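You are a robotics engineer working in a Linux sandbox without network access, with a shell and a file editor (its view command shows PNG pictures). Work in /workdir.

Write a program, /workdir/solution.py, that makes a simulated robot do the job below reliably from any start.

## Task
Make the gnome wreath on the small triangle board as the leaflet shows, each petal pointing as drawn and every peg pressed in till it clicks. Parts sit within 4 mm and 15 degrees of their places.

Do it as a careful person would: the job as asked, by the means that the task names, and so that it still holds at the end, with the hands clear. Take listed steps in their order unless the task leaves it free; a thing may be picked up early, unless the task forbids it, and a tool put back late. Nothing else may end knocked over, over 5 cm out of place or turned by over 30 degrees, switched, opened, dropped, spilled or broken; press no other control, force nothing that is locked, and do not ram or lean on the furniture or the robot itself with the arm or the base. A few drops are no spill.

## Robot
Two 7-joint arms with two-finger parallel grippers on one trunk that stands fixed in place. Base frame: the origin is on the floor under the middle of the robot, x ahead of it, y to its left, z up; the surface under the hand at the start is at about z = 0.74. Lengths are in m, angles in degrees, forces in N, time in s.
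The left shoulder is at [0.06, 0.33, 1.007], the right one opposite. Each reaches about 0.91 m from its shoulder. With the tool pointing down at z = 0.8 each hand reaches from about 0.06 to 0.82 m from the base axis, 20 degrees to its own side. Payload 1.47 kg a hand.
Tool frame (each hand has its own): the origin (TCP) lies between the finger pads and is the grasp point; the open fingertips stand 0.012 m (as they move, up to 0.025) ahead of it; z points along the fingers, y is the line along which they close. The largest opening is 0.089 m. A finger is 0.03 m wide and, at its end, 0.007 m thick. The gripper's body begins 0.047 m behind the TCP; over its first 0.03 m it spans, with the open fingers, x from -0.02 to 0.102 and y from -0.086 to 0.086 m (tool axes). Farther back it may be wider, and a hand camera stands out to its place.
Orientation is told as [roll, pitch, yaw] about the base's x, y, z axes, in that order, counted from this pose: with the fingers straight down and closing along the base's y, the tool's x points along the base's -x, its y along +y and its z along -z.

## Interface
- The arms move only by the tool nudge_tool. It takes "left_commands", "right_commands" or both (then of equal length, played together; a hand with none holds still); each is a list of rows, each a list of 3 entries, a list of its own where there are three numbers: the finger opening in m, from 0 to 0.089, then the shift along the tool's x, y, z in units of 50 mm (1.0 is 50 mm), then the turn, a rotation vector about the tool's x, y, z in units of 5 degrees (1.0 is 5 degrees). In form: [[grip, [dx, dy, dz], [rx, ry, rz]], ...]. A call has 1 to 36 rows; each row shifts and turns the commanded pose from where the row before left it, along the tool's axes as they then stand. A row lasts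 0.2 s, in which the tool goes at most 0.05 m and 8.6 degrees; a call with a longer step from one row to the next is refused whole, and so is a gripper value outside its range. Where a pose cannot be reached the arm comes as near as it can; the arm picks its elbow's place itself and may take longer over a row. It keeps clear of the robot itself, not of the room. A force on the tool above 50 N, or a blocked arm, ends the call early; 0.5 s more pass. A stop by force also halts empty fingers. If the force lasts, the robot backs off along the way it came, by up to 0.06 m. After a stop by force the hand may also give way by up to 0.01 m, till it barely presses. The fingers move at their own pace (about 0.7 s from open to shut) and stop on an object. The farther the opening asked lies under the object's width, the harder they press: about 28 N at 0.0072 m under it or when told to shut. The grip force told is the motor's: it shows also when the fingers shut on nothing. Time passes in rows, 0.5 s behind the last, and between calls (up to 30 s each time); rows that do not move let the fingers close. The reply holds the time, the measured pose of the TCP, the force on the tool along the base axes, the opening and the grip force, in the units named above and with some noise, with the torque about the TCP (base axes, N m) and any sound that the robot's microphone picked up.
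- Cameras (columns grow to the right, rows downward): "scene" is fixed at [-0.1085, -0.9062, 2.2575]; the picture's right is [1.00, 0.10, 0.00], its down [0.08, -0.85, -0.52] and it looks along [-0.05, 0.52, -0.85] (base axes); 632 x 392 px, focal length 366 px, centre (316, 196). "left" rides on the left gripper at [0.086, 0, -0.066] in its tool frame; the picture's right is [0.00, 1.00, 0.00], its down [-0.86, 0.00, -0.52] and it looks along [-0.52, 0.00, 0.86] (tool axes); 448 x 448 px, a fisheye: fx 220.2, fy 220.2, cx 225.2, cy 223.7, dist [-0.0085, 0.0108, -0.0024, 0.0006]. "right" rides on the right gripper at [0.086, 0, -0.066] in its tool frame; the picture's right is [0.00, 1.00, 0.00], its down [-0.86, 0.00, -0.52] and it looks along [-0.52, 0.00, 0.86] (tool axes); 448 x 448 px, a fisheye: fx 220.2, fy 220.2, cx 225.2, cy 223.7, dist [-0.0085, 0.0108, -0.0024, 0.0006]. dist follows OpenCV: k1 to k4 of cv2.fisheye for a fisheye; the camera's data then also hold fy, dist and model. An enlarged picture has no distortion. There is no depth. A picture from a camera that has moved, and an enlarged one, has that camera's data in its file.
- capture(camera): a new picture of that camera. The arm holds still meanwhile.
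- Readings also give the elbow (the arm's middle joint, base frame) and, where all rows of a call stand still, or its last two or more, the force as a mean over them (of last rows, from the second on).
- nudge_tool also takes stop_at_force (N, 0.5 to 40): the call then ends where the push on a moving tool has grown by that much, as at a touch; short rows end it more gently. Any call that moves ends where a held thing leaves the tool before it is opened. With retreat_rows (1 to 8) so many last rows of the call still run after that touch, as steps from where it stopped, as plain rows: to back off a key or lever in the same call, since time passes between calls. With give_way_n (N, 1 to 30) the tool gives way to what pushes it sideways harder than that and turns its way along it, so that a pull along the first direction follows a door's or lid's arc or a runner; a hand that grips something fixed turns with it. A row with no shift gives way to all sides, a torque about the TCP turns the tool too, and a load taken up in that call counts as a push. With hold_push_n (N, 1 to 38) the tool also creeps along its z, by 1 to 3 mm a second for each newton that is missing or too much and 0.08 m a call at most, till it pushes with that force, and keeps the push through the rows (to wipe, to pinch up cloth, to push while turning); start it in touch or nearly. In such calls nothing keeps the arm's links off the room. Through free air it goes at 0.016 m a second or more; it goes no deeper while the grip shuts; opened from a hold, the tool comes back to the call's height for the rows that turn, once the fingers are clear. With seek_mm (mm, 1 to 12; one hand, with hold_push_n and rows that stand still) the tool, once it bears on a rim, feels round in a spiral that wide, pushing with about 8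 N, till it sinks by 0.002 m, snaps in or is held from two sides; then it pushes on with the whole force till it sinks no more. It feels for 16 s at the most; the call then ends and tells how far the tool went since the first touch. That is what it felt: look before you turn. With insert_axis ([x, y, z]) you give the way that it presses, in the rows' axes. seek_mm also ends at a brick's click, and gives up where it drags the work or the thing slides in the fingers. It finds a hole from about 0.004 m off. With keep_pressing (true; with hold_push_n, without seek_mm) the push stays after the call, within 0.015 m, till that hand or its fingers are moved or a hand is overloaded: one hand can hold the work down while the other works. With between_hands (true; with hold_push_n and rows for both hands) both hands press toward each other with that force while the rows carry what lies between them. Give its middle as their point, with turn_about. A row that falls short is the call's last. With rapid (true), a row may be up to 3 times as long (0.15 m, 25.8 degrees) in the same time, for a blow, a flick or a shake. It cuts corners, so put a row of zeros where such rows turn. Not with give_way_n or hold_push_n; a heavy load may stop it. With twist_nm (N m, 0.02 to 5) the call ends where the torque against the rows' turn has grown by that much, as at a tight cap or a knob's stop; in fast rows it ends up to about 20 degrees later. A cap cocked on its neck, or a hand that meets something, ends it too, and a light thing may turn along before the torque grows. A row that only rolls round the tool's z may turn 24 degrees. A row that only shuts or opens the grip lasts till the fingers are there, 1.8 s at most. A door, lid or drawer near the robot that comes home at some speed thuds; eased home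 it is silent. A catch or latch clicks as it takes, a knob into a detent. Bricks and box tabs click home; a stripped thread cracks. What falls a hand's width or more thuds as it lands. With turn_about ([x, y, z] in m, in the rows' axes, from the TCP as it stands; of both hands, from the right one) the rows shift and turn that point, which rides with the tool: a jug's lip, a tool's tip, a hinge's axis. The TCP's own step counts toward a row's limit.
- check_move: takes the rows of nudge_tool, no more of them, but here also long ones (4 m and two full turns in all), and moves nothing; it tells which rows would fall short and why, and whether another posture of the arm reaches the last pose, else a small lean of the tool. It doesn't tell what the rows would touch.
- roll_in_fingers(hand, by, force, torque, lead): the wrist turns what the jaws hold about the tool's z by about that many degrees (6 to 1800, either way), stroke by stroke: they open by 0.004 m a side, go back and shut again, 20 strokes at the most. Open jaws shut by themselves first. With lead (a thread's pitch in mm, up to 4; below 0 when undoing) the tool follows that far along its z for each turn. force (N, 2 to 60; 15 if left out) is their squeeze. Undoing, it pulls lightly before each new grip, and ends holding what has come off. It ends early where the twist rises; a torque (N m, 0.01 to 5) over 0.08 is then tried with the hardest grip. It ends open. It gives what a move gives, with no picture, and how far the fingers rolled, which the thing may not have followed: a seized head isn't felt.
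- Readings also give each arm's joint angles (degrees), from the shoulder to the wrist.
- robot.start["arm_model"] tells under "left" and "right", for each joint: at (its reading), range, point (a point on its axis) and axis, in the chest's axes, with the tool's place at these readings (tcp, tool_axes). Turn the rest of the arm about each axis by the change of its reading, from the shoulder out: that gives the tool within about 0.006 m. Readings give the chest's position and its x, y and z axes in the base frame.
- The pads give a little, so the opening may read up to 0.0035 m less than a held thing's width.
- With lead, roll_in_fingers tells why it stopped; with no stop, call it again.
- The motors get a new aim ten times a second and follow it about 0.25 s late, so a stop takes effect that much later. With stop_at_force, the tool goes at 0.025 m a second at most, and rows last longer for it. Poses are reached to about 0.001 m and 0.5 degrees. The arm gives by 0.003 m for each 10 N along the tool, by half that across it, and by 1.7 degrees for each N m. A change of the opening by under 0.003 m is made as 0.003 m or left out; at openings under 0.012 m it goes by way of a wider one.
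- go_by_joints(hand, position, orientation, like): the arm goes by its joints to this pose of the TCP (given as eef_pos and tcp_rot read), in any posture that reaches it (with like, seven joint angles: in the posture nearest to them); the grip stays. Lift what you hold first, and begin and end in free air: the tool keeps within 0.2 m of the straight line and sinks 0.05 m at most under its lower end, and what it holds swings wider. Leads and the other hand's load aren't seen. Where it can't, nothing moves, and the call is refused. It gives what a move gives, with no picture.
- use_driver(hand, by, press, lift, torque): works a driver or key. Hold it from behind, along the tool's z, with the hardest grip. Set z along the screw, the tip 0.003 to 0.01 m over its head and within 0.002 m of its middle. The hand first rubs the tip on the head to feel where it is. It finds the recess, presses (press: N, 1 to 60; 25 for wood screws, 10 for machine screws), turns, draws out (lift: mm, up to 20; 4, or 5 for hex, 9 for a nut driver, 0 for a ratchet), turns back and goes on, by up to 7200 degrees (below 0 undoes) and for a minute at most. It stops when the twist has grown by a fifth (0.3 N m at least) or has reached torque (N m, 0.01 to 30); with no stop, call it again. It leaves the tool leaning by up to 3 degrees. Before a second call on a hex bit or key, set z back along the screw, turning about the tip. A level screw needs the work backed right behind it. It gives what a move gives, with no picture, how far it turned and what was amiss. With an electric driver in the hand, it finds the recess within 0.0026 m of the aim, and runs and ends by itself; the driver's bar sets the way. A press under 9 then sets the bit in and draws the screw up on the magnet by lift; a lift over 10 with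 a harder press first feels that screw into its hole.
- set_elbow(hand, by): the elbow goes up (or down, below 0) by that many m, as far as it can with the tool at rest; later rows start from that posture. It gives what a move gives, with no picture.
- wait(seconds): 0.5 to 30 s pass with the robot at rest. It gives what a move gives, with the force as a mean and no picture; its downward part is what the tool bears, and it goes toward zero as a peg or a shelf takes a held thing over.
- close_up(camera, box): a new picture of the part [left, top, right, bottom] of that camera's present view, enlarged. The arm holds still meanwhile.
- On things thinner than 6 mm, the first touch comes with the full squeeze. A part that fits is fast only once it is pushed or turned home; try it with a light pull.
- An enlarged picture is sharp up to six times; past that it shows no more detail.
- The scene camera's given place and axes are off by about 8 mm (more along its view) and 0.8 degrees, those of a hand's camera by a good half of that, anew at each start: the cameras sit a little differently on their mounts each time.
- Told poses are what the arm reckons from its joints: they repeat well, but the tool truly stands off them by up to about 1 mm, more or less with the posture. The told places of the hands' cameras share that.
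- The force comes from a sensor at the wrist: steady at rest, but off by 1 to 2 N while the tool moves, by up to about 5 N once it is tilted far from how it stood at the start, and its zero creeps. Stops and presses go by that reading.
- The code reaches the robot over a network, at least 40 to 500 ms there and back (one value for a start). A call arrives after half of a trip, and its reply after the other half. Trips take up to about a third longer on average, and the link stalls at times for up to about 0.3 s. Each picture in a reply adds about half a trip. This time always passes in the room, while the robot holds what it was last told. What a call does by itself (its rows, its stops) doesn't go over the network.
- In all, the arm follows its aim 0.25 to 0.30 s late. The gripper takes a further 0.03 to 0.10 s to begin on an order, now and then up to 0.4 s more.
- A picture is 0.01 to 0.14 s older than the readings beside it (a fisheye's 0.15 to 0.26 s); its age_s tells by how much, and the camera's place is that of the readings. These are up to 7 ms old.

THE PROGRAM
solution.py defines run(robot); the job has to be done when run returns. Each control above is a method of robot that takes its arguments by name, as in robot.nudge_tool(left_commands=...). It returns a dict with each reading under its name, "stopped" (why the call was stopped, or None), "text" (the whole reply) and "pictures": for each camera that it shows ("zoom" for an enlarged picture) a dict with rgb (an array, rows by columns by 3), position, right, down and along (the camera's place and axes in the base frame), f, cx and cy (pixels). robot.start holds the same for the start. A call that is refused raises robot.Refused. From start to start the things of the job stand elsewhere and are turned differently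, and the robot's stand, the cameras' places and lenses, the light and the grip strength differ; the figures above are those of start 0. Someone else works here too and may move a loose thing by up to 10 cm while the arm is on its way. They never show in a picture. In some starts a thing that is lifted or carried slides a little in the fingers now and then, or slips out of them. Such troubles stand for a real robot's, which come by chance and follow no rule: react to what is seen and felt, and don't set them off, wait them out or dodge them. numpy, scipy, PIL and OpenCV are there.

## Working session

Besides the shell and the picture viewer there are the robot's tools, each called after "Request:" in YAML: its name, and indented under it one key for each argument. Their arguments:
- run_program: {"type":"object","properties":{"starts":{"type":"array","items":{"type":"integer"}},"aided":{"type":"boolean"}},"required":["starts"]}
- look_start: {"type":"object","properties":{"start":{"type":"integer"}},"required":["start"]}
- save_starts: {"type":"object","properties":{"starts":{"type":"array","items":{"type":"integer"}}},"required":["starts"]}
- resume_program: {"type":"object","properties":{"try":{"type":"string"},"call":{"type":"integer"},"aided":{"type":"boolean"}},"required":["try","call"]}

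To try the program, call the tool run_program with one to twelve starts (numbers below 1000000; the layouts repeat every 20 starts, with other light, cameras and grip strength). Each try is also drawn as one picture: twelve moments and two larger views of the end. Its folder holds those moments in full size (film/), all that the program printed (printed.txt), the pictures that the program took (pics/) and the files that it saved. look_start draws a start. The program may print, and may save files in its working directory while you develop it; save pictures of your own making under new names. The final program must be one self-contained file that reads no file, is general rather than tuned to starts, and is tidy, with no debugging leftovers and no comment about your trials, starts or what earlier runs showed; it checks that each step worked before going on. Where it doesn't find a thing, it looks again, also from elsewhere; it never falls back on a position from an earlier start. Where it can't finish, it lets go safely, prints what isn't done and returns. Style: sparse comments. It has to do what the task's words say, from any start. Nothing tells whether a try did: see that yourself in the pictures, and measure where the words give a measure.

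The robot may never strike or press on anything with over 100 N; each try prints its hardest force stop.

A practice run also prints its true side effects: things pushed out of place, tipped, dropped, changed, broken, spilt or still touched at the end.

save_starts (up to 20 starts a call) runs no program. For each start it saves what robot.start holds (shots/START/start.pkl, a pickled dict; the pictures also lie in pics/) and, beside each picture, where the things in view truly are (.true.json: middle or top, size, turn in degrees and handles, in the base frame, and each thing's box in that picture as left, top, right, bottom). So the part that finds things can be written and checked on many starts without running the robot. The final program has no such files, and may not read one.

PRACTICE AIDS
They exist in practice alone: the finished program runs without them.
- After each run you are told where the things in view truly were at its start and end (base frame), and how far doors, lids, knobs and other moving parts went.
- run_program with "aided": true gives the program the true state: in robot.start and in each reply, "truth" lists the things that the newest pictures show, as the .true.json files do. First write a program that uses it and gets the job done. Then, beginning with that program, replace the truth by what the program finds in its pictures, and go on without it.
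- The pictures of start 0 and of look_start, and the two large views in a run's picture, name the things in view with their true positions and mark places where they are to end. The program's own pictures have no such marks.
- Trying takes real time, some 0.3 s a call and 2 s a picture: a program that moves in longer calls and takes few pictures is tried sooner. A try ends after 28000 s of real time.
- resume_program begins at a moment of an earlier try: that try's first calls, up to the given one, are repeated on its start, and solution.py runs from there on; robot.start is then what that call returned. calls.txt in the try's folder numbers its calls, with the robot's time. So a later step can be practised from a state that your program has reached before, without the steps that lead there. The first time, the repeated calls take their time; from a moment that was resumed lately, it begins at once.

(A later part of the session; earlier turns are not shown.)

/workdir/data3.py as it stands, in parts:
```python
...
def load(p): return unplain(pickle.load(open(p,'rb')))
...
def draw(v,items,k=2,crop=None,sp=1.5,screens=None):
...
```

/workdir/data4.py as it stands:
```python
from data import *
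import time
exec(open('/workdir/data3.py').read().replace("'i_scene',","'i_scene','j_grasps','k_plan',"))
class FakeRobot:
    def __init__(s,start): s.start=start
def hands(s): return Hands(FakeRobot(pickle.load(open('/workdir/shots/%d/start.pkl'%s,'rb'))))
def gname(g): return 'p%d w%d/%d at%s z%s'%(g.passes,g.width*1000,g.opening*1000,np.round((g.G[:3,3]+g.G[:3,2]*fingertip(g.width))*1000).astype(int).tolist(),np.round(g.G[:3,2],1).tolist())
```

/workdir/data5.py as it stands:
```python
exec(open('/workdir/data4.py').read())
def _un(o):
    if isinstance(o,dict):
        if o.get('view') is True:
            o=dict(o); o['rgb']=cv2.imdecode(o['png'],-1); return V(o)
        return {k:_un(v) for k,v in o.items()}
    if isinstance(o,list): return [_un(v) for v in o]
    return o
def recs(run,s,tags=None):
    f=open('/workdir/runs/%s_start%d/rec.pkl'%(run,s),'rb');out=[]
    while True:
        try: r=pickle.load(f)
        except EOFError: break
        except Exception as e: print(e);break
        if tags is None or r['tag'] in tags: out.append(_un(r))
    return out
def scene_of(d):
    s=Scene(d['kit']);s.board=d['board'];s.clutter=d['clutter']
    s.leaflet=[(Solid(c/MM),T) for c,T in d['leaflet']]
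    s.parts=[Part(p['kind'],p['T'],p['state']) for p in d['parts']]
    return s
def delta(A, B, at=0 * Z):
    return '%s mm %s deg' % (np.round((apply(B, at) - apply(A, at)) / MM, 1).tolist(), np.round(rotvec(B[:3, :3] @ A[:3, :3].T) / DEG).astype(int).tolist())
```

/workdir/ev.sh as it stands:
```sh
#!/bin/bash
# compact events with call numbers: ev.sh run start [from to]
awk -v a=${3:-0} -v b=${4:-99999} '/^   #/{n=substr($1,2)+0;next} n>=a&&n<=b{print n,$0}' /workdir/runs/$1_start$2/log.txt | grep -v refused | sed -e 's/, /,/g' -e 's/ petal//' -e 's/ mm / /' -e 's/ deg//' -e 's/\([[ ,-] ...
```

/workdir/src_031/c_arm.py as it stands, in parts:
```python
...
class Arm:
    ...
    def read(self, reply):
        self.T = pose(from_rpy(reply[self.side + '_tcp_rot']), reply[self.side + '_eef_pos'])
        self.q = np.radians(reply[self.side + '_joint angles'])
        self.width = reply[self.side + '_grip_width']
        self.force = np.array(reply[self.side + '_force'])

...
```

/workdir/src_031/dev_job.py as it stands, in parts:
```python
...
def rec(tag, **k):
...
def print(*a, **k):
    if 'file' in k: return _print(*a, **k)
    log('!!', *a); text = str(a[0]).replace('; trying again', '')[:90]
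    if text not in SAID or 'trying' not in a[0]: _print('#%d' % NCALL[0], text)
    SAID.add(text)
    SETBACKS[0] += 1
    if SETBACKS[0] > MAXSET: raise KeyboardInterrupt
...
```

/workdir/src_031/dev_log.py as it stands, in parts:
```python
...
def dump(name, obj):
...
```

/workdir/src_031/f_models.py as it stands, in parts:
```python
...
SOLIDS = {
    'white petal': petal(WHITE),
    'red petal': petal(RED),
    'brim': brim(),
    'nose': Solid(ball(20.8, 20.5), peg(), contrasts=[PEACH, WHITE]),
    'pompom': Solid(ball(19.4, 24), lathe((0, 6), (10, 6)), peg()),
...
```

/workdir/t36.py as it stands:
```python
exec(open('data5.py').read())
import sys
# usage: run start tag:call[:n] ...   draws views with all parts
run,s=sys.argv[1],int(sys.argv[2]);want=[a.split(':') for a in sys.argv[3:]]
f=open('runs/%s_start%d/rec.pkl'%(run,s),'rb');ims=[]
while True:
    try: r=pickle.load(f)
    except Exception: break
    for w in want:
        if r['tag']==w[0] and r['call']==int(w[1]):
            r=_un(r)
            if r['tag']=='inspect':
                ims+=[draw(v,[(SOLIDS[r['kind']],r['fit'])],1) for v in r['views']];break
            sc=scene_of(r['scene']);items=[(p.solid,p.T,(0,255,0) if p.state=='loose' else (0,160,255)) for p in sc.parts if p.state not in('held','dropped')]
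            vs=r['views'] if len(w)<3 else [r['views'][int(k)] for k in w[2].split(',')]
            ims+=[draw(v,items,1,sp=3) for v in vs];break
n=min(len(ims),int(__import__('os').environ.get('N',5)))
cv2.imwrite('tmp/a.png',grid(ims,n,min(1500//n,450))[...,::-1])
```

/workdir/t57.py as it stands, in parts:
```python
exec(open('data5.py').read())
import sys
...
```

Request:
run_program:
  starts: [71,72,74,76,79,61,64,69,73,75]

```text
start 71: the program ran to its end; ended at 1580 s after 810 calls; force stops 0; side effects: none; picture: runs/034_start71/film.png
truly, at the start (base frame, m): white peg petal middle [0.355, -0.35, 0.782], turned -90.0 degrees; white peg petal middle [0.409, -0.35, 0.782], turned -90.0 degrees; white peg petal middle [0.53, -0.261, 0.768], turned 13.0 degrees; white peg petal middle [0.517, -0.35, 0.782], turned -90.0 degrees; white peg petal middle [0.571, -0.35, 0.782], turned -90.0 degrees; white peg petal middle [0.696, -0.314, 0.759], turned -67.0 degrees; white peg petal middle [0.382, -0.457, 0.782], turned -90.0 degrees; white peg petal middle [0.436, -0.457, 0.782], turned -90.0 degrees; white peg petal middle [0.49, -0.457, 0.782], turned -90.0 degrees; white peg petal middle [0.544, -0.457, 0.782], turned -90.0 degrees; white peg petal middle [0.653, -0.455, 0.761], turned -143.0 degrees; red peg petal middle [0.37, 0.32, 0.782], turned -90.0 degrees; red peg petal middle [0.43, 0.32, 0.782], turned -90.0 degrees; red peg petal middle [0.49, 0.32, 0.782], turned -90.0 degrees; red peg petal middle [0.55, 0.32, 0.782], turned -90.0 degrees; red peg petal middle [0.658, 0.315, 0.749], turned 125.0 degrees
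truly, at the end (base frame, m): white peg petal middle [0.439, -0.133, 0.781], turned -90.0 degrees; white peg petal middle [0.582, -0.212, 0.781], turned -90.0 degrees; white peg petal middle [0.45, -0.226, 0.781], turned -89.0 degrees; white peg petal middle [0.406, -0.213, 0.781], turned -90.0 degrees; white peg petal middle [0.472, -0.186, 0.781], turned -90.0 degrees; white peg petal middle [0.495, -0.238, 0.781], turned -89.0 degrees; white peg petal middle [0.547, -0.132, 0.781], turned -90.0 degrees; white peg petal middle [0.56, -0.172, 0.781], turned -89.0 degrees; white peg petal middle [0.516, -0.185, 0.781], turned -89.0 degrees; white peg petal middle [0.427, -0.173, 0.781], turned -90.0 degrees; white peg petal middle [0.538, -0.225, 0.781], turned -90.0 degrees; red peg petal middle [0.544, 0.018, 0.781], turned -99.0 degrees; red peg petal middle [0.515, 0.058, 0.781], turned -91.0 degrees; red peg petal middle [0.469, 0.058, 0.781], turned -90.0 degrees; red peg petal middle [0.493, 0.018, 0.781], turned -91.0 degrees; red peg petal middle [0.445, 0.018, 0.781], turned -88.0 degrees
#175 nudge_tool was refused (row 1 steps farther than a row can; nothing moved)
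#809 The wreath is done.

start 72: the program ran to its end; ended at 4353 s after 1737 calls; force stops 0; side effects: none; picture: runs/034_start72/film.png
truly, at the start (base frame, m): white peg petal middle [0.305, -0.25, 0.782], turned -90.0 degrees; white peg petal middle [0.359, -0.25, 0.782], turned -90.0 degrees; white peg petal middle [0.413, -0.25, 0.782], turned -90.0 degrees; white peg petal middle [0.433, -0.153, 0.768], turned -167.0 degrees; white peg petal middle [0.521, -0.25, 0.782], turned -90.0 degrees; white peg petal middle [0.654, -0.358, 0.757], turned 65.0 degrees; white peg petal middle [0.332, -0.357, 0.782], turned -90.0 degrees; white peg petal middle [0.386, -0.357, 0.782], turned -90.0 degrees; white peg petal middle [0.44, -0.357, 0.782], turned -90.0 degrees; white peg petal middle [0.494, -0.357, 0.782], turned -90.0 degrees; white peg petal middle [0.548, -0.357, 0.782], turned -90.0 degrees; red peg petal middle [0.32, 0.42, 0.782], turned -90.0 degrees; red peg petal middle [0.38, 0.42, 0.782], turned -90.0 degrees; red peg petal middle [0.44, 0.42, 0.782], turned -90.0 degrees; red peg petal middle [0.5, 0.42, 0.782], turned -90.0 degrees; red peg petal middle [0.604, 0.423, 0.761], turned -40.0 degrees
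truly, at the end (base frame, m): white peg petal middle [0.494, -0.034, 0.781], turned -90.0 degrees; white peg petal middle [0.506, -0.074, 0.781], turned -90.0 degrees; white peg petal middle [0.485, -0.127, 0.781], turned -90.0 degrees; white peg petal middle [0.529, -0.113, 0.781], turned -90.0 degrees; white peg petal middle [0.353, -0.114, 0.781], turned -90.0 degrees; white peg petal middle [0.441, -0.139, 0.781], turned -90.0 degrees; white peg petal middle [0.386, -0.034, 0.781], turned -90.0 degrees; white peg petal middle [0.374, -0.074, 0.781], turned -91.0 degrees; white peg petal middle [0.397, -0.127, 0.781], turned -90.0 degrees; white peg petal middle [0.462, -0.087, 0.781], turned -90.0 degrees; white peg petal middle [0.419, -0.087, 0.781], turned -90.0 degrees; red peg petal middle [0.396, 0.116, 0.781], turned -93.0 degrees; red peg petal middle [0.485, 0.117, 0.781], turned -89.0 degrees; red peg petal middle [0.441, 0.117, 0.781], turned -92.0 degrees; red peg petal middle [0.416, 0.156, 0.781], turned -89.0 degrees; red peg petal middle [0.462, 0.157, 0.781], turned -89.0 degrees
#230 the white petal slipped out
#876 the pompom slipped out
#1462 the right hand didn't get where it was sent
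#1722 Giving up: too many tries at a pompom.
#1737 Not pressed in: 1 x pompom, 1 x snowflake

start 74: the program ran to its end; ended at 2281 s after 984 calls; force stops 0; side effects: none; picture: runs/034_start74/film.png
truly, at the start (base frame, m): white peg petal middle [0.255, -0.35, 0.782], turned -90.0 degrees; white peg petal middle [0.309, -0.35, 0.782], turned -90.0 degrees; white peg petal middle [0.363, -0.35, 0.782], turned -90.0 degrees; white peg petal middle [0.417, -0.35, 0.782], turned -90.0 degrees; white peg petal middle [0.471, -0.35, 0.782], turned -90.0 degrees; white peg petal middle [0.567, -0.353, 0.76], turned 75.0 degrees; white peg petal middle [0.282, -0.457, 0.782], turned -90.0 degrees; white peg petal middle [0.336, -0.457, 0.782], turned -90.0 degrees; white peg petal middle [0.39, -0.457, 0.782], turned -90.0 degrees; white peg petal middle [0.444, -0.457, 0.782], turned -90.0 degrees; white peg petal middle [0.58, -0.444, 0.757], turned -114.0 degrees; red peg petal middle [0.27, 0.32, 0.782], turned -90.0 degrees; red peg petal middle [0.33, 0.32, 0.782], turned -90.0 degrees; red peg petal middle [0.39, 0.32, 0.782], turned -90.0 degrees; red peg petal middle [0.45, 0.32, 0.782], turned -90.0 degrees; red peg petal middle [0.594, 0.267, 0.757], turned 108.0 degrees
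truly, at the end (base frame, m): white peg petal middle [0.443, -0.134, 0.781], turned -89.0 degrees; white peg petal middle [0.323, -0.174, 0.781], turned -90.0 degrees; white peg petal middle [0.368, -0.187, 0.781], turned -90.0 degrees; white peg petal middle [0.346, -0.227, 0.781], turned -90.0 degrees; white peg petal middle [0.478, -0.213, 0.781], turned -90.0 degrees; white peg petal middle [0.389, -0.239, 0.781], turned -91.0 degrees; white peg petal middle [0.335, -0.134, 0.781], turned -90.0 degrees; white peg petal middle [0.455, -0.173, 0.781], turned -90.0 degrees; white peg petal middle [0.412, -0.187, 0.781], turned -89.0 degrees; white peg petal middle [0.301, -0.214, 0.781], turned -90.0 degrees; white peg petal middle [0.434, -0.227, 0.781], turned -89.0 degrees; red peg petal middle [0.341, 0.016, 0.781], turned -89.0 degrees; red peg petal middle [0.434, 0.017, 0.781], turned -89.0 degrees; red peg petal middle [0.39, 0.017, 0.781], turned -93.0 degrees; red peg petal middle [0.365, 0.056, 0.781], turned -90.0 degrees; red peg petal middle [0.411, 0.057, 0.781], turned -90.0 degrees
#179 the white petal slipped out
#984 The wreath is done.

start 76: the program ran to its end; ended at 1952 s after 881 calls; force stops 0; side effects: none; picture: runs/034_start76/film.png
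truly, at the start (base frame, m): white peg petal middle [0.255, -0.4, 0.782], turned -90.0 degrees; white peg petal middle [0.34, -0.298, 0.768], turned -4.0 degrees; white peg petal middle [0.363, -0.4, 0.782], turned -90.0 degrees; white peg petal middle [0.417, -0.4, 0.782], turned -90.0 degrees; white peg petal middle [0.459, -0.308, 0.768], turned -8.0 degrees; white peg petal middle [0.579, -0.459, 0.758], turned 6.0 degrees; white peg petal middle [0.282, -0.507, 0.782], turned -90.0 degrees; white peg petal middle [0.336, -0.507, 0.782], turned -90.0 degrees; white peg petal middle [0.39, -0.507, 0.782], turned -90.0 degrees; white peg petal middle [0.444, -0.507, 0.782], turned -90.0 degrees; white peg petal middle [0.498, -0.507, 0.782], turned -90.0 degrees; red peg petal middle [0.27, 0.27, 0.782], turned -90.0 degrees; red peg petal middle [0.33, 0.27, 0.782], turned -90.0 degrees; red peg petal middle [0.39, 0.27, 0.782], turned -90.0 degrees; red peg petal middle [0.45, 0.27, 0.782], turned -90.0 degrees; red peg petal middle [0.583, 0.236, 0.761], turned 24.0 degrees
truly, at the end (base frame, m): white peg petal middle [0.335, -0.187, 0.781], turned -90.0 degrees; white peg petal middle [0.434, -0.279, 0.781], turned -89.0 degrees; white peg petal middle [0.368, -0.24, 0.781], turned -89.0 degrees; white peg petal middle [0.302, -0.268, 0.781], turned -89.0 degrees; white peg petal middle [0.478, -0.266, 0.781], turned -90.0 degrees; white peg petal middle [0.346, -0.28, 0.781], turned -89.0 degrees; white peg petal middle [0.443, -0.186, 0.781], turned -89.0 degrees; white peg petal middle [0.324, -0.227, 0.781], turned -89.0 degrees; white peg petal middle [0.456, -0.226, 0.781], turned -89.0 degrees; white peg petal middle [0.412, -0.239, 0.781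], turned -89.0 degrees; white peg petal middle [0.39, -0.292, 0.781], turned -89.0 degrees; red peg petal middle [0.342, -0.037, 0.781], turned -90.0 degrees; red peg petal middle [0.436, -0.036, 0.781], turned -94.0 degrees; red peg petal middle [0.364, 0.004, 0.781], turned -89.0 degrees; red peg petal middle [0.389, -0.036, 0.781], turned -92.0 degrees; red peg petal middle [0.41, 0.004, 0.781], turned -90.0 degrees
#881 The wreath is done.

start 79: the program ran to its end; ended at 1655 s after 777 calls; force stops 0; side effects: none; picture: runs/034_start79/film.png
truly, at the start (base frame, m): white peg petal middle [0.445, -0.259, 0.768], turned -178.0 degrees; white peg petal middle [0.459, -0.35, 0.782], turned -90.0 degrees; white peg petal middle [0.513, -0.35, 0.782], turned -90.0 degrees; white peg petal middle [0.567, -0.35, 0.782], turned -90.0 degrees; white peg petal middle [0.628, -0.251, 0.768], turned -167.0 degrees; white peg petal middle [0.716, -0.368, 0.76], turned 66.0 degrees; white peg petal middle [0.432, -0.457, 0.782], turned -90.0 degrees; white peg petal middle [0.486, -0.457, 0.782], turned -90.0 degrees; white peg petal middle [0.54, -0.457, 0.782], turned -90.0 degrees; white peg petal middle [0.594, -0.457, 0.782], turned -90.0 degrees; white peg petal middle [0.648, -0.457, 0.782], turned -90.0 degrees; red peg petal middle [0.42, 0.32, 0.782], turned -90.0 degrees; red peg petal middle [0.48, 0.32, 0.782], turned -90.0 degrees; red peg petal middle [0.54, 0.32, 0.782], turned -90.0 degrees; red peg petal middle [0.6, 0.32, 0.782], turned -90.0 degrees; red peg petal middle [0.674, 0.305, 0.771], turned 166.0 degrees
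truly, at the end (base frame, m): white peg petal middle [0.588, -0.228, 0.781], turned -90.0 degrees; white peg petal middle [0.5, -0.229, 0.781], turned -90.0 degrees; white peg petal middle [0.632, -0.215, 0.781], turned -90.0 degrees; white peg petal middle [0.522, -0.189, 0.781], turned -89.0 degrees; white peg petal middle [0.544, -0.24, 0.781], turned -90.0 degrees; white peg petal middle [0.489, -0.136, 0.781], turned -90.0 degrees; white peg petal middle [0.566, -0.188, 0.781], turned -90.0 degrees; white peg petal middle [0.456, -0.216, 0.781], turned -90.0 degrees; white peg petal middle [0.477, -0.176, 0.781], turned -89.0 degrees; white peg petal middle [0.609, -0.175, 0.781], turned -90.0 degrees; white peg petal middle [0.597, -0.135, 0.781], turned -90.0 degrees; red peg petal middle [0.543, 0.015, 0.781], turned -91.0 degrees; red peg petal middle [0.565, 0.055, 0.781], turned -90.0 degrees; red peg petal middle [0.519, 0.055, 0.781], turned -90.0 degrees; red peg petal middle [0.588, 0.015, 0.781], turned -89.0 degrees; red peg petal middle [0.496, 0.015, 0.781], turned -89.0 degrees
#777 The wreath is done.

start 61: the program ran to its end; ended at 3582 s after 1507 calls; force stops 8, the hardest at 50 N; side effects: none; picture: runs/034_start61/film.png
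truly, at the start (base frame, m): white peg petal middle [0.355, -0.3, 0.782], turned -90.0 degrees; white peg petal middle [0.409, -0.3, 0.782], turned -90.0 degrees; white peg petal middle [0.463, -0.3, 0.782], turned -90.0 degrees; white peg petal middle [0.517, -0.3, 0.782], turned -90.0 degrees; white peg petal middle [0.571, -0.3, 0.782], turned -90.0 degrees; white peg petal middle [0.694, -0.328, 0.743], turned -39.0 degrees; white peg petal middle [0.382, -0.407, 0.782], turned -90.0 degrees; white peg petal middle [0.436, -0.407, 0.782], turned -90.0 degrees; white peg petal middle [0.49, -0.407, 0.782], turned -90.0 degrees; white peg petal middle [0.544, -0.407, 0.782], turned -90.0 degrees; white peg petal middle [0.598, -0.407, 0.782], turned -90.0 degrees; red peg petal middle [0.37, 0.37, 0.782], turned -90.0 degrees; red peg petal middle [0.43, 0.37, 0.782], turned -90.0 degrees; red peg petal middle [0.49, 0.37, 0.782], turned -90.0 degrees; red peg petal middle [0.55, 0.37, 0.782], turned -90.0 degrees; red peg petal middle [0.61, 0.37, 0.782], turned -90.0 degrees
truly, at the end (base frame, m): white peg petal middle [0.355, -0.3, 0.782], turned -91.0 degrees; white peg petal middle [0.536, -0.176, 0.781], turned -89.0 degrees; white peg petal middle [0.403, -0.163, 0.781], turned -90.0 degrees; white peg petal middle [0.579, -0.163, 0.781], turned -90.0 degrees; white peg petal middle [0.447, -0.176, 0.781], turned -90.0 degrees; white peg petal middle [0.491, -0.188, 0.781], turned -91.0 degrees; white peg petal middle [0.382, -0.407, 0.782], turned -91.0 degrees; white peg petal middle [0.513, -0.136, 0.781], turned -90.0 degrees; white peg petal middle [0.557, -0.123, 0.781], turned -90.0 degrees; white peg petal middle [0.425, -0.123, 0.781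], turned -90.0 degrees; white peg petal middle [0.469, -0.136, 0.781], turned -90.0 degrees; red peg petal middle [0.37, 0.37, 0.782], turned -91.0 degrees; red peg petal middle [0.43, 0.37, 0.782], turned -91.0 degrees; red peg petal middle [0.49, 0.37, 0.782], turned -91.0 degrees; red peg petal middle [0.55, 0.37, 0.782], turned -91.0 degrees; red peg petal middle [0.61, 0.37, 0.782], turned -91.0 degrees
#152 the white petal slipped out
#681 the brim slipped out
#706 the brim isn't where it was
#1311 the right hand didn't get where it was sent
#1356 the right hand met something on its way in
#1492 Giving up: too many tries at a brim.
#1507 Not pressed in: 1 x brim, 1 x nose, 2 x white petal, 2 x red petal, 3 x red petal, 1 x pom

start 64: the program ran to its end; ended at 2113 s after 899 calls; force stops 0; side effects: none; picture: runs/034_start64/film.png
truly, at the start (base frame, m): white peg petal middle [0.255, -0.3, 0.782], turned -90.0 degrees; white peg petal middle [0.309, -0.3, 0.782], turned -90.0 degrees; white peg petal middle [0.599, -0.399, 0.759], turned -114.0 degrees; white peg petal middle [0.417, -0.3, 0.782], turned -90.0 degrees; white peg petal middle [0.471, -0.3, 0.782], turned -90.0 degrees; white peg petal middle [0.579, -0.251, 0.761], turned 148.0 degrees; white peg petal middle [0.282, -0.407, 0.782], turned -90.0 degrees; white peg petal middle [0.336, -0.407, 0.782], turned -90.0 degrees; white peg petal middle [0.39, -0.407, 0.782], turned -90.0 degrees; white peg petal middle [0.444, -0.407, 0.782], turned -90.0 degrees; white peg petal middle [0.498, -0.407, 0.782], turned -90.0 degrees; red peg petal middle [0.27, 0.37, 0.782], turned -90.0 degrees; red peg petal middle [0.33, 0.37, 0.782], turned -90.0 degrees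; red peg petal middle [0.39, 0.37, 0.782], turned -90.0 degrees; red peg petal middle [0.45, 0.37, 0.782], turned -90.0 degrees; red peg petal middle [0.581, 0.403, 0.757], turned 67.0 degrees
truly, at the end (base frame, m): white peg petal middle [0.445, -0.08, 0.781], turned -90.0 degrees; white peg petal middle [0.458, -0.12, 0.781], turned -90.0 degrees; white peg petal middle [0.392, -0.185, 0.781], turned -90.0 degrees; white peg petal middle [0.348, -0.173, 0.781], turned -90.0 degrees; white peg petal middle [0.479, -0.16, 0.781], turned -90.0 degrees; white peg petal middle [0.436, -0.173, 0.781], turned -90.0 degrees; white peg petal middle [0.338, -0.08, 0.781], turned -90.0 degrees; white peg petal middle [0.326, -0.12, 0.781], turned -89.0 degrees; white peg petal middle [0.37, -0.133, 0.781], turned -90.0 degrees; white peg petal middle [0.414, -0.133, 0.781], turned -90.0 degrees; white peg petal middle [0.303, -0.16, 0.781], turned -90.0 degrees; red peg petal middle [0.346, 0.07, 0.781], turned -91.0 degrees; red peg petal middle [0.439, 0.071, 0.781], turned -92.0 degrees; red peg petal middle [0.394, 0.07, 0.781], turned -95.0 degrees; red peg petal middle [0.368, 0.11, 0.781], turned -90.0 degrees; red peg petal middle [0.414, 0.111, 0.781], turned -90.0 degrees
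#564 the red petal slipped out
#825 the snowflake slipped out
#899 The wreath is done.

start 69: the program ran to its end; ended at 1675 s after 802 calls; force stops 0; side effects: none; picture: runs/034_start69/film.png
truly, at the start (base frame, m): white peg petal middle [0.255, -0.35, 0.782], turned -90.0 degrees; white peg petal middle [0.307, -0.257, 0.768], turned -171.0 degrees; white peg petal middle [0.363, -0.35, 0.782], turned -90.0 degrees; white peg petal middle [0.417, -0.35, 0.782], turned -90.0 degrees; white peg petal middle [0.471, -0.35, 0.782], turned -90.0 degrees; white peg petal middle [0.525, -0.35, 0.782], turned -90.0 degrees; white peg petal middle [0.282, -0.457, 0.782], turned -90.0 degrees; white peg petal middle [0.336, -0.457, 0.782], turned -90.0 degrees; white peg petal middle [0.39, -0.457, 0.782], turned -90.0 degrees; white peg petal middle [0.444, -0.457, 0.782], turned -90.0 degrees; white peg petal middle [0.575, -0.451, 0.757], turned -81.0 degrees; red peg petal middle [0.281, 0.375, 0.768], turned -58.0 degrees; red peg petal middle [0.33, 0.32, 0.782], turned -90.0 degrees; red peg petal middle [0.39, 0.32, 0.782], turned -90.0 degrees; red peg petal middle [0.448, 0.33, 0.781], turned 98.0 degrees; red peg petal middle [0.52, 0.36, 0.768], turned 179.0 degrees
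truly, at the end (base frame, m): white peg petal middle [0.338, -0.138, 0.781], turned -88.0 degrees; white peg petal middle [0.394, -0.242, 0.781], turned -89.0 degrees; white peg petal middle [0.371, -0.191, 0.781], turned -89.0 degrees; white peg petal middle [0.306, -0.219, 0.781], turned -89.0 degrees; white peg petal middle [0.35, -0.231, 0.781], turned -89.0 degrees; white peg petal middle [0.481, -0.215, 0.781], turned -89.0 degrees; white peg petal middle [0.446, -0.136, 0.781], turned -89.0 degrees; white peg petal middle [0.327, -0.179, 0.781], turned -89.0 degrees; white peg petal middle [0.459, -0.175, 0.781], turned -88.0 degrees; white peg petal middle [0.415, -0.189, 0.781], turned -89.0 degrees; white peg petal middle [0.438, -0.229, 0.781], turned -89.0 degrees; red peg petal middle [0.345, 0.012, 0.781], turned -93.0 degrees; red peg petal middle [0.436, 0.015, 0.781], turned -92.0 degrees; red peg petal middle [0.364, 0.053, 0.781], turned -89.0 degrees; red peg petal middle [0.39, 0.013, 0.781], turned -92.0 degrees; red peg petal middle [0.41, 0.054, 0.781], turned -88.0 degrees
#802 The wreath is done.

start 73: the program ran to its end; ended at 1870 s after 952 calls; force stops 0; side effects: none; picture: runs/034_start73/film.png
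truly, at the start (base frame, m): white peg petal middle [0.305, -0.2, 0.782], turned -90.0 degrees; white peg petal middle [0.359, -0.2, 0.782], turned -90.0 degrees; white peg petal middle [0.413, -0.2, 0.782], turned -90.0 degrees; white peg petal middle [0.621, -0.299, 0.761], turned -135.0 degrees; white peg petal middle [0.521, -0.2, 0.782], turned -90.0 degrees; white peg petal middle [0.634, -0.188, 0.761], turned 172.0 degrees; white peg petal middle [0.332, -0.307, 0.782], turned -90.0 degrees; white peg petal middle [0.386, -0.307, 0.782], turned -90.0 degrees; white peg petal middle [0.372, -0.112, 0.768], turned 175.0 degrees; white peg petal middle [0.494, -0.307, 0.782], turned -90.0 degrees; white peg petal middle [0.548, -0.307, 0.782], turned -90.0 degrees; red peg petal middle [0.276, 0.464, 0.759], turned 113.0 degrees; red peg petal middle [0.38, 0.47, 0.782], turned -90.0 degrees; red peg petal middle [0.44, 0.47, 0.782], turned -90.0 degrees; red peg petal middle [0.5, 0.47, 0.782], turned -90.0 degrees; red peg petal middle [0.614, 0.445, 0.754], turned 123.0 degrees
truly, at the end (base frame, m): white peg petal middle [0.495, 0.018, 0.781], turned -91.0 degrees; white peg petal middle [0.528, -0.062, 0.781], turned -91.0 degrees; white peg petal middle [0.507, -0.022, 0.781], turned -90.0 degrees; white peg petal middle [0.419, -0.034, 0.781], turned -91.0 degrees; white peg petal middle [0.397, -0.074, 0.781], turned -90.0 degrees; white peg petal middle [0.44, -0.086, 0.781], turned -91.0 degrees; white peg petal middle [0.387, 0.019, 0.781], turned -90.0 degrees; white peg petal middle [0.374, -0.021, 0.781], turned -92.0 degrees; white peg petal middle [0.484, -0.075, 0.781], turned -91.0 degrees; white peg petal middle [0.353, -0.06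, 0.781], turned -90.0 degrees; white peg petal middle [0.462, -0.035, 0.781], turned -91.0 degrees; red peg petal middle [0.42, 0.209, 0.781], turned -91.0 degrees; red peg petal middle [0.4, 0.169, 0.781], turned -95.0 degrees; red peg petal middle [0.443, 0.169, 0.781], turned -91.0 degrees; red peg petal middle [0.489, 0.169, 0.781], turned -91.0 degrees; red peg petal middle [0.467, 0.209, 0.781], turned -91.0 degrees
#952 The wreath is done.

start 75: the program ran to its end; ended at 1721 s after 848 calls; force stops 0; side effects: none; picture: runs/034_start75/film.png
truly, at the start (base frame, m): white peg petal middle [0.305, -0.25, 0.782], turned -90.0 degrees; white peg petal middle [0.359, -0.25, 0.782], turned -90.0 degrees; white peg petal middle [0.358, -0.152, 0.768], turned -165.0 degrees; white peg petal middle [0.438, -0.221, 0.773], turned -103.0 degrees; white peg petal middle [0.516, -0.168, 0.768], turned 0.0 degrees; white peg petal middle [0.619, -0.278, 0.759], turned 57.0 degrees; white peg petal middle [0.262, -0.33, 0.763], turned -143.0 degrees; white peg petal middle [0.386, -0.357, 0.782], turned -90.0 degrees; white peg petal middle [0.44, -0.357, 0.782], turned -90.0 degrees; white peg petal middle [0.505, -0.273, 0.768], turned 32.0 degrees; white peg petal middle [0.548, -0.357, 0.782], turned -90.0 degrees; red peg petal middle [0.32, 0.42, 0.782], turned -90.0 degrees; red peg petal middle [0.38, 0.42, 0.782], turned -90.0 degrees; red peg petal middle [0.44, 0.42, 0.782], turned -90.0 degrees; red peg petal middle [0.5, 0.42, 0.782], turned -90.0 degrees; red peg petal middle [0.565, 0.444, 0.768], turned 119.0 degrees
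truly, at the end (base frame, m): white peg petal middle [0.495, -0.034, 0.781], turned -90.0 degrees; white peg petal middle [0.507, -0.073, 0.781], turned -90.0 degrees; white peg petal middle [0.485, -0.127, 0.781], turned -90.0 degrees; white peg petal middle [0.529, -0.113, 0.781], turned -90.0 degrees; white peg petal middle [0.442, -0.139, 0.781], turned -90.0 degrees; white peg petal middle [0.353, -0.114, 0.781], turned -90.0 degrees; white peg petal middle [0.387, -0.034, 0.781], turned -90.0 degrees; white peg petal middle [0.375, -0.074, 0.781], turned -90.0 degrees; white peg petal middle [0.463, -0.087, 0.781], turned -90.0 degrees; white peg petal middle [0.419, -0.087, 0.781], turned -90.0 degrees; white peg petal middle [0.397, -0.127, 0.781], turned -90.0 degrees; red peg petal middle [0.396, 0.116, 0.781], turned -93.0 degrees; red peg petal middle [0.491, 0.117, 0.781], turned -97.0 degrees; red peg petal middle [0.442, 0.117, 0.781], turned -92.0 degrees; red peg petal middle [0.463, 0.157, 0.781], turned -90.0 degrees; red peg petal middle [0.417, 0.157, 0.781], turned -90.0 degrees
#848 The wreath is done.
```

```bash
cd /workdir; ./ev.sh 034 72 865 1200 | cut -c1-110 | head -60
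```

```text
867 EXAMINE pompom [.673 .286 .752] True [1.7,1.1,-1.9] [10,0,15]
867 PICK pompom loose [.673 .286 .752] left p0 w38/55 at[2,4,20] z[.4,.6,-.7] t25
869 LAST .50 [,.1,] [0,0,1]
876 !! the pompom slipped out
887 LOOKFOR [.652 .254 .76 ] 0 ['pompom']
971 STOCK 1 19 ['pompom'] [.44 .044 .7622] [('pompom',[.42,-.08,.79]),('pompom',[.44,.55,.76]),('pompom',[.44,
971 EXAMINE pompom [.652 .254 .76 ] False [,,] [0,0,0]
982 LOOKFOR [ .42 -.077 .787] 0 ['pompom']
995 LOOKFOR [.362 .003 .757] 0 ['pompom']
1009 LOOKFOR [ .357 -.086 .771] 0 ['pompom']
1023 LOOKFOR [.438 .549 .756] 0 ['pompom']
1035 LOOKFOR [.512 .595 .785] 1 []
1059 LOOKFOR [.437 .569 .759] 0 ['pompom']
1059 EXAMINE pompom [.437 .569 .759] False [,,] [0,0,0]
1071 LOOKFOR [.541 .631 .772] 1 []
1095 LOOKFOR [.554 .629 .758] 0 ['pompom']
1095 EXAMINE pompom [.554 .629 .758] False [,,] [0,0,0]
1107 LOOKFOR [.557 .573 .772] 0 ['pompom']
1119 LOOKFOR [.511 .524 .76 ] 0 ['pompom']
1131 LOOKFOR [.449 .609 .749] 0 ['pompom']
1143 LOOKFOR [.512 .595 .785] 0 ['pompom']
1154 LOOKFOR [.407 .009 .766] 0 ['pompom']
1166 LOOKFOR [ .369 -.044 .784] 0 ['pompom']
1179 LOOKFOR [ .42 -.077 .787] 0 ['pompom']
1193 LOOKFOR [.438 .549 .756] 0 ['pompom']
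```

```bash
cd /workdir; ./ev.sh 034 61 440 1000 | cut -c1-110 | head -90
```

```text
443 INS .54 w3.8 [.5,.4,-.6] [0,2,0]
443 HO right p0 w17/34 at[-5,0,6] z[,,-1] t50 50
465 INS .57 w12.8 [-.1,-.1,.7] [0,0,0]
465 PRESS left t0 goal [ .5778 -.1204 .7939]
468 BOARD .66 [.1,.4,] [0,0,0]
475 === FILL white [-88,-121,]
475 PICK white racked [ .463 -.302 .782] right p0 w17/34 at[-5,0,6] z[,,-1] t0
479 LAST .77 [-.1,-.2,-] [0,0,0]
494 INS .59 w14.7 [1,-.1,-.3] [0,-1,0]
494 PRESS right t1 goal [ .4024 -.1228 .7931]
496 BOARD .85 [.4,-.6,-] [0,0,0]
502 === FILL white [22,-94,]
502 PICK white racked [ .436 -.409 .782] right p0 w17/34 at[-5,0,6] z[,,-1] t0
504 LAST .74 [-.2,-,-] [0,0,0]
518 INS .55 w14.1 [1.8,-.1,-.8] [0,0,0]
518 PRESS right t0 goal [ .5123 -.0952 .792 ]
520 BOARD .83 [.1,-,-] [0,0,0]
526 === FILL white [-22,-94,]
526 PICK white racked [ .598 -.409 .782] right p0 w17/34 at[-5,0,6] z[,,-1] t0
528 LAST .75 [-.4,.3,-] [0,0,0]
542 INS .58 w14.4 [.2,.2,-.1] [0,-1,0]
542 PRESS right t1 goal [ .4682 -.0958 .7925]
544 BOARD .84 [-.1,-.4,-] [0,0,0]
550 === FILL white [66,-81,]
550 PICK white racked [ .49 -.409 .782] right p0 w17/34 at[-5,0,6] z[,,-1] t0
552 LAST .78 [-.1,.4,-] [0,0,0]
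566 INS .53 w12.8 [.7,-.1,-1.3] [0,1,0]
566 PRESS right t0 goal [ .5563 -.0808 .7922]
568 BOARD .88 [.4,.2,-] [0,0,0]
574 === FILL white [-66,-81,]
574 PICK white racked [ .544 -.409 .782] right p0 w17/34 at[-5,0,6] z[,,-1] t0
576 LAST .78 [-,.2,-] [0,0,0]
590 INS .55 w14.4 [1.5,,-1] [0,3,0]
590 PRESS right t3 goal [ .4246 -.0815 .7912]
592 BOARD .87 [-.1,-.3,-] [0,0,0]
598 === FILL brim [,,]
611 EXAMINE brim [.678 .284 .763] True [-,-,.6] [1,2,0]
611 PICK brim loose [.678 .284 .763] left p1 w35/52 at[0,7,18] z[,1,] t7
613 LAST .69 [.4,-.9,] [0,0,0]
627 INS .63 w19.8 [.3,-.1,1.5] [0,0,0]
627 HO left p0 w31/48 at[35,0,11] z[,,-1] t44 44
645 INS .58 w19.2 [-.7,18.3,-12.8] [-85,0,0]
645 HO right p0 w31/48 at[0,0,11] z[,,-1] t42 42
664 INS .64 w19.8 [-1.1,16.3,-15.5] [-92,0,0]
664 HO left p0 w31/48 at[35,0,11] z[,,-1] t53 53
681 !! the brim slipped out
693 LOOKFOR [.55 .068 .76 ] 1 []
693 EXAMINE brim [.55 .068 .76 ] False [,,] [0,0,0]
704 EXAMINE brim [.497 .06 .782] True [-2,.5,-.1] [2,-1,0]
704 PICK brim loose [.497 .06 .782] left p1 w35/52 at[0,7,18] z[,1,] t20
706 LAST .36 [-1.3,-2.6,-] [0,0,0]
706 !! the brim isn't where it was
717 EXAMINE brim [.496 .06 .782] True [-.4,-.1,] [1,0,0]
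717 PICK brim loose [.496 .06 .782] left p1 w35/52 at[0,7,18] z[,1,] t21
719 LAST .59 [1.3,-1.3,-] [0,0,0]
733 INS .49 w19.8 [3.5,.2,3] [0,-1,0]
733 HO left p0 w31/48 at[35,0,11] z[,,-1] t52 52
755 INS .57 w18.9 [-2.1,-17.5,-21.7] [100,0,0]
755 HO right p0 w31/48 at[0,0,11] z[,,-1] t56 56
769 !! the brim slipped out
781 LOOKFOR [.548 .07 .76 ] 1 []
781 EXAMINE brim [.548 .07 .76 ] False [,,] [0,0,0]
794 EXAMINE brim [ .636 -.011 .766] True [.7,-.9,-2.3] [2,1,0]
794 PICK brim loose [ .636 -.011 .766] right p0 w31/48 at[0,0,11] z[,,-1] t8
796 LAST .59 [-1.3,,] [0,0,0]
810 INS .57 w18.9 [1.6,18.3,-17.1] [-79,0,1]
810 HO right p0 w31/48 at[-35,0,11] z[,,-1] t39 39
828 INS .50 w22.4 [-2.7,.3,2.4] [0,0,0]
828 PRESS left t0 goal [ .4516 -.0047 .8029]
830 BOARD .73 [-.1,-.1,] [0,0,0]
846 TAMP brim
848 LAST .63 [.3,4.1,] [0,0,3]
860 LAST .60 [-.2,-.1,] [0,0,0]
872 LAST .61 [-.5,-.7,] [0,0,0]
895 EXAMINE brim [ .494 -.009 .786] True [1.9,1.1,35.6] [174,8,0]
895 PICK brim loose [ .494 -.009 .786] left p1 w31/48 at[0,0,24] z[,,1] t6
899 LAST .64 [1.2,.7,] [0,0,0]
914 INS .59 w19.8 [-.5,18.5,19.8] [91,0,0]
914 HO left p0 w31/48 at[-35,0,11] z[,,-1] t51 51
933 INS .55 w18.9 [3.9,-17.4,-20.1] [102,0,0]
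933 HO right p0 w31/48 at[35,0,11] z[,,-1] t56 56
954 INS .63 w19.8 [2.2,-17.8,-7.1] [90,-4,3]
954 HO left p0 w31/48 at[-35,0,11] z[,,-1] t44 44
973 INS .59 w19.2 [-.4,17.9,-10.9] [-82,0,1]
973 HO right p0 w31/48 at[35,0,11] z[,,-1] t41 41
991 INS .50 w21.8 [-2.9,.3,3.1] [0,-2,0]
991 PRESS left t2 goal [ .5277 -.0055 .8027]
992 !! the brim slipped out
```

```bash
cd /workdir; export OMP_NUM_THREADS=1 OPENBLAS_NUM_THREADS=1; ls -l --time-style=full-iso runs/034_start7[12]/log.txt runs/034_start61/log.txt sol_034.py | cut -c30-; N=3 timeout 200 python3 t36.py 034 61 inspect:627 inspect:645 inspect:664; ./ev.sh 028 41 | grep -A8 "FILL brim" | cut -c1-100; ./ev.sh 024 21 | grep -A8 "FILL brim"| cut -c1-100
```

```text
53 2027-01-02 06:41:16.665454895 +0000 runs/034_start61/log.txt
25 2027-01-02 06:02:45.206754446 +0000 runs/034_start71/log.txt
70 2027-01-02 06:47:01.202289410 +0000 runs/034_start72/log.txt
67 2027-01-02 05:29:36.356277020 +0000 sol_034.py
338 === FILL brim [,,]
351 EXAMINE brim [.674 .285 .768] True [-13.4,7.1,19.7] [-36,-80,5]
351 PICK brim loose [.674 .285 .768] left p1 w31/47 at[0,0,24] z[,,1] t7
353 LAST .70 [-.4,-.9,] [0,0,0]
367 INS .63 w20.3 [,-18.3,16.5] [-90,0,0]
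367 HO left p0 w31/47 at[-35,0,11] z[,,-1] t45 45
385 INS .57 w19.5 [,.3,-.9] [0,0,0]
385 PRESS right t0 goal [ .4564 -.004 .7973]
388 BOARD .83 [.2,.2,-] [0,0,0]
330 === FILL brim [,,]
343 EXAMINE brim [.678 .283 .762] True [-,-,1.3] [1,1,0]
343 PICK brim loose [.678 .283 .762] left p1 w35/51 at[0,-7,18] z[-,-1,] t8
345 LAST .71 [-.4,-1.2,] [0,0,0]
359 INS .59 w19.8 [-1,-.1,-] [0,0,0]
359 HO left p0 w31/47 at[-35,0,11] z[,,-1] t45 45
376 INS .59 w19.2 [-.9,-.1,4.5] [0,0,0]
376 PRESS right t0 goal [ .4552 -.0034 .8004]
380 BOARD .84 [.1,.3,-] [0,0,0]
```

View /workdir/tmp/a.png

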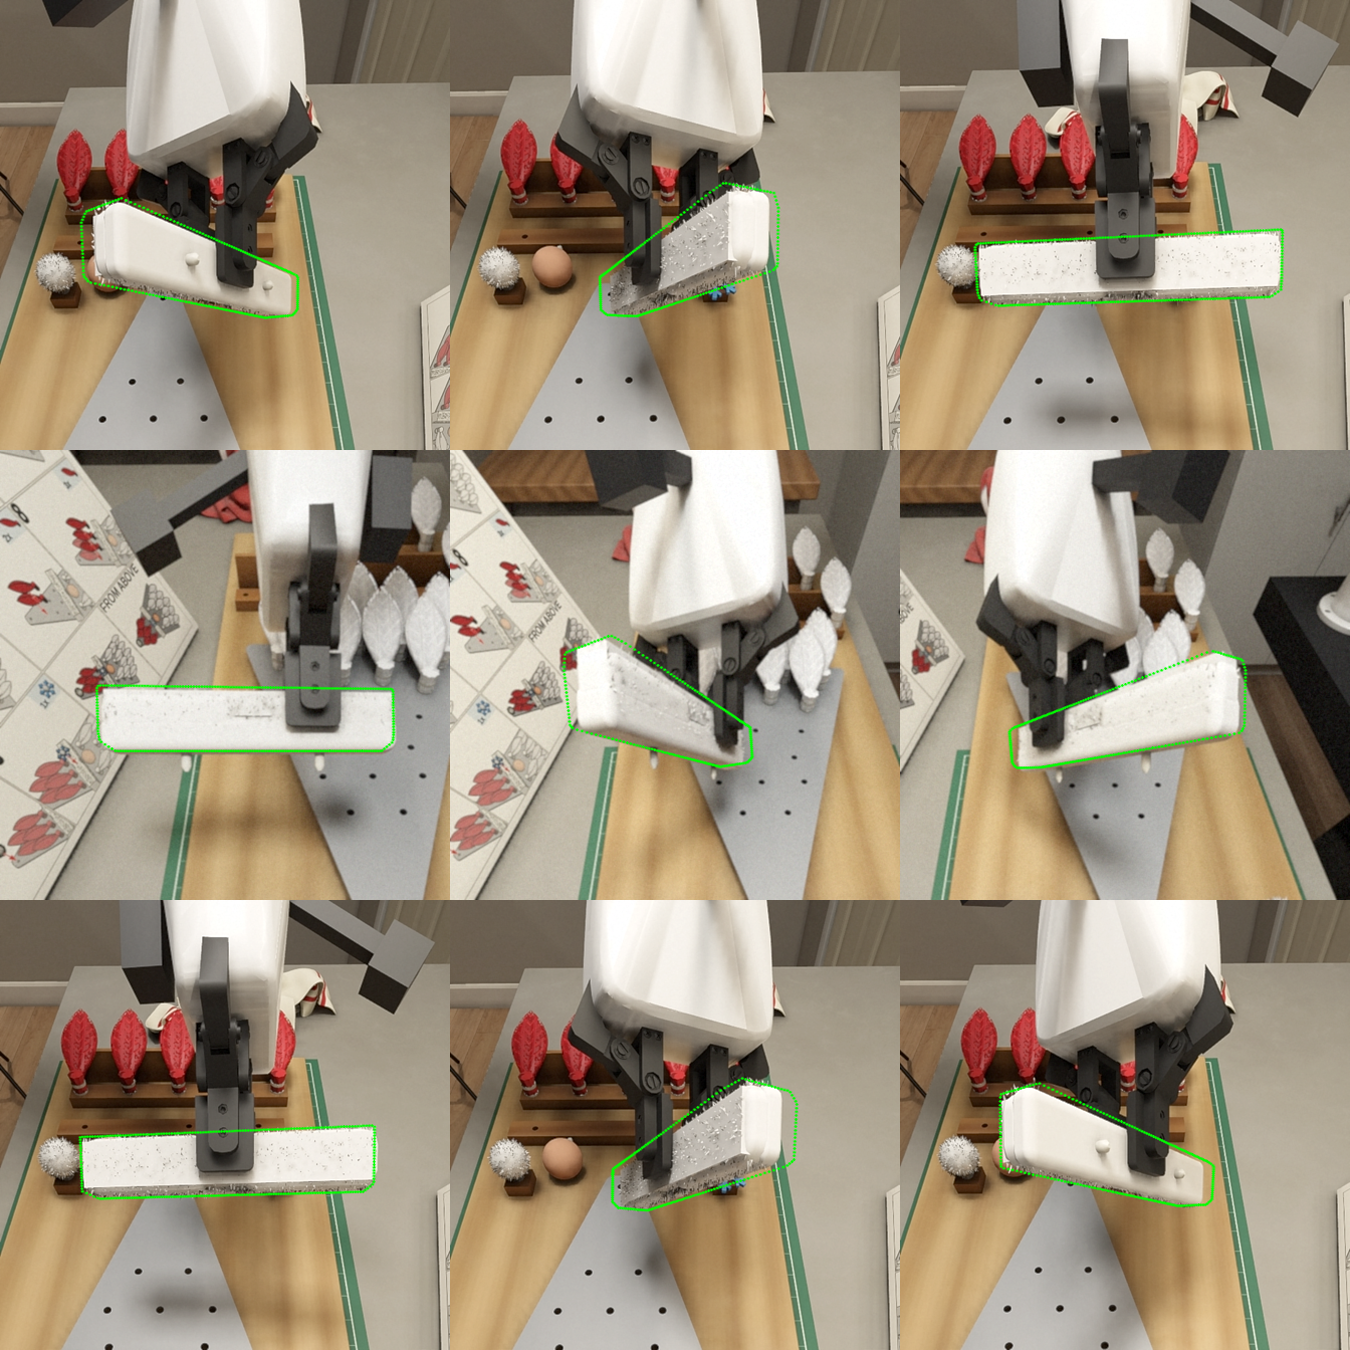

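```bash
cd /workdir; export OMP_NUM_THREADS=1 OPENBLAS_NUM_THREADS=1; cat > t58.py <<'E'
exec(open('data5.py').read())
import sys,glob
out=[]
for d in ['runs/034_start61','runs/028_start41','runs/024_start21','runs/024_start38']+sorted(glob.glob('runs/034_start7*'))+sorted(glob.glob('runs/031_start6*')):
    f=open(d+'/rec.pkl','rb')
    while True:
        try: r=pickle.load(f)
        except Exception: break
        if r['tag']=='inspect' and r['kind']=='brim': r['run']=d[5:]; out.append(r)
pickle.dump(out,open('tmp/brims.pkl','wb'));print(len(out))
ims=[]
for r in out:
    if r['run']=='034_start61':
        r=_un(r)
        v=r['views'][0 if abs(r['views'][0].eye[1])>abs(r['views'][2].eye[1]) else 2];w=r['views'][2 if v is r['views'][0] else 0]
        im=np.vstack([cv2.resize(draw(u,[(SOLIDS['brim'],r['fit'])],1,sp=5)[130:380,30:420],(250,160)) for u in (v,w)])
        cv2.putText(im,str(r['call']),(5,20),0,.7,(255,0,0),2);ims.append(im)
while len(ims)%6: ims.append(ims[0]*0)
cv2.imwrite('tmp/a.png',np.vstack([np.hstack(ims[k:k+6]) for k in range(0,len(ims),6)])[...,::-1])
E
timeout 300 python3 t58.py; ./ev.sh 034 61 992 1500 | grep -v "LAST\|BOARD\|LOOKFOR" | cut -c1-90 | head -60
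```

```text
96
992 !! the brim slipped out
1003 EXAMINE brim [.54 .035 .76 ] False [,,] [0,0,0]
1014 EXAMINE brim [.54 .046 .789] True [-,-.1,-] [0,0,0]
1014 PICK brim loose [.54 .046 .789] left p1 w31/48 at[0,0,24] z[,,1] t19
1030 INS .60 w19.8 [1,-18.3,22.2] [-91,0,0]
1030 HO left p0 w31/48 at[35,0,11] z[,,-1] t44 44
1047 INS .59 w18.9 [-.2,17.3,-13.4] [-81,0,1]
1047 HO right p0 w31/48 at[-35,0,11] z[,,-1] t40 40
1065 INS .59 w20.8 [.3,-17.8,-11.5] [87,3,-2]
1065 HO left p0 w31/48 at[35,0,11] z[,,-1] t43 43
1082 INS .59 w19.2 [-.4,17,-11.8] [-81,0,1]
1082 HO right p0 w31/48 at[-35,0,11] z[,,-1] t40 40
1099 INS .62 w20.5 [.5,17.6,-10.5] [-92,2,2]
1099 HO left p0 w31/48 at[35,0,11] z[,,-1] t53 53
1120 INS .64 w18.9 [-2.3,17.1,-18.3] [-87,-1,-1]
1120 HO right p0 w31/48 at[0,0,11] z[,,-1] t43 43
1138 INS .60 w19.8 [-1,17.9,-14.6] [-88,1,1]
1138 HO left p0 w31/48 at[-35,0,11] z[,,-1] t51 51
1158 INS .57 w18.9 [-.8,17.3,-15.2] [-78,-1,0]
1158 HO right p0 w31/48 at[35,0,11] z[,,-1] t39 39
1177 INS .46 w22.4 [.5,.2,.4] [0,4,0]
1177 PRESS left t3 goal [ .5234 -.005 .8012]
1178 !! the brim slipped out
1189 EXAMINE brim [.534 .023 .76 ] False [,,] [0,0,0]
1202 EXAMINE brim [ .527 -.031 .778] True [5.6,-17.9,-17.3] [88,26,0]
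1202 PICK brim loose [ .527 -.031 .778] right p1 w35/52 at[0,-7,18] z[-,-1,] t0
1218 INS .31 w19.8 [-4.3,-34.7,.9] [169,2,0]
1218 SETDOWN right brim
1236 EXAMINE brim [ .727 -.391 .757] True [-.1,.2,.5] [0,-1,0]
1236 PICK brim loose [ .727 -.391 .757] right p1 w35/52 at[0,-7,18] z[-,-1,] t0
1253 INS .46 w19.8 [3.5,-.1,-.3] [0,0,0]
1253 HO right p1 w31/48 at[35,0,24] z[,,1] t45 45
1271 INS .68 w18.9 [-4.5,17.3,13.4] [78,-1,0]
1271 HO left p0 w31/48 at[0,0,11] z[,,-1] t51 51
1290 INS .51 w19.8 [.8,-17.4,-16.5] [86,-1,-1]
1290 HO right p1 w31/48 at[-35,0,24] z[,,1] t47 47
1308 INS .69 w18.9 [-4,17.1,13.7] [81,-1,1]
1308 HO left p0 w31/48 at[0,0,11] z[,,-1] t55 55
1311 !! the right hand didn't get where it was sent
1323 EXAMINE brim [.509 .076 .76 ] False [,,] [0,0,0]
1334 EXAMINE brim [.498 .003 .786] True [.1,-.5,.5] [2,-1,0]
1334 PICK brim loose [.498 .003 .786] left p1 w31/48 at[0,0,24] z[,,1] t0
1350 INS .67 w18.9 [.3,-17.9,27.2] [-96,0,-1]
1350 HO left p0 w31/48 at[-35,0,11] z[,,-1] t41 41
1356 !! the right hand met something on its way in
1364 INS .68 w18.9 [.3,-2.4,-2.7] [9,0,0]
1364 HO left p0 w31/48 at[35,0,11] z[,,-1] t53 53
1383 INS .47 w20.5 [.9,-17.2,-12.4] [86,1,-1]
1383 HO right p1 w31/48 at[-35,0,24] z[,,1] t47 47
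1400 INS .61 w18.9 [-3.7,.1,-2.4] [0,-1,0]
1400 HO left p0 w31/48 at[0,0,11] z[,,-1] t90 90
1418 INS .60 w18.9 [-.3,18.8,-15.9] [-81,0,0]
1418 HO right p1 w31/48 at[65,0,24] z[,,1] t55 55
1440 INS .60 w19.8 [1.6,17,20.8] [89,0,0]
1440 HO left p0 w31/48 at[0,0,11] z[,,-1] t52 52
1462 INS .63 w18.9 [-1.8,-17.4,-16.7] [94,-1,1]
1462 HO right p1 w31/48 at[65,0,24] z[,,1] t42 42
1480 INS .57 w19.8 [2.5,-16.8,20.4] [-93,0,0]
1480 HO left p0 w31/48 at[0,0,11] z[,,-1] t43 43
1481 !! the brim slipped out
```

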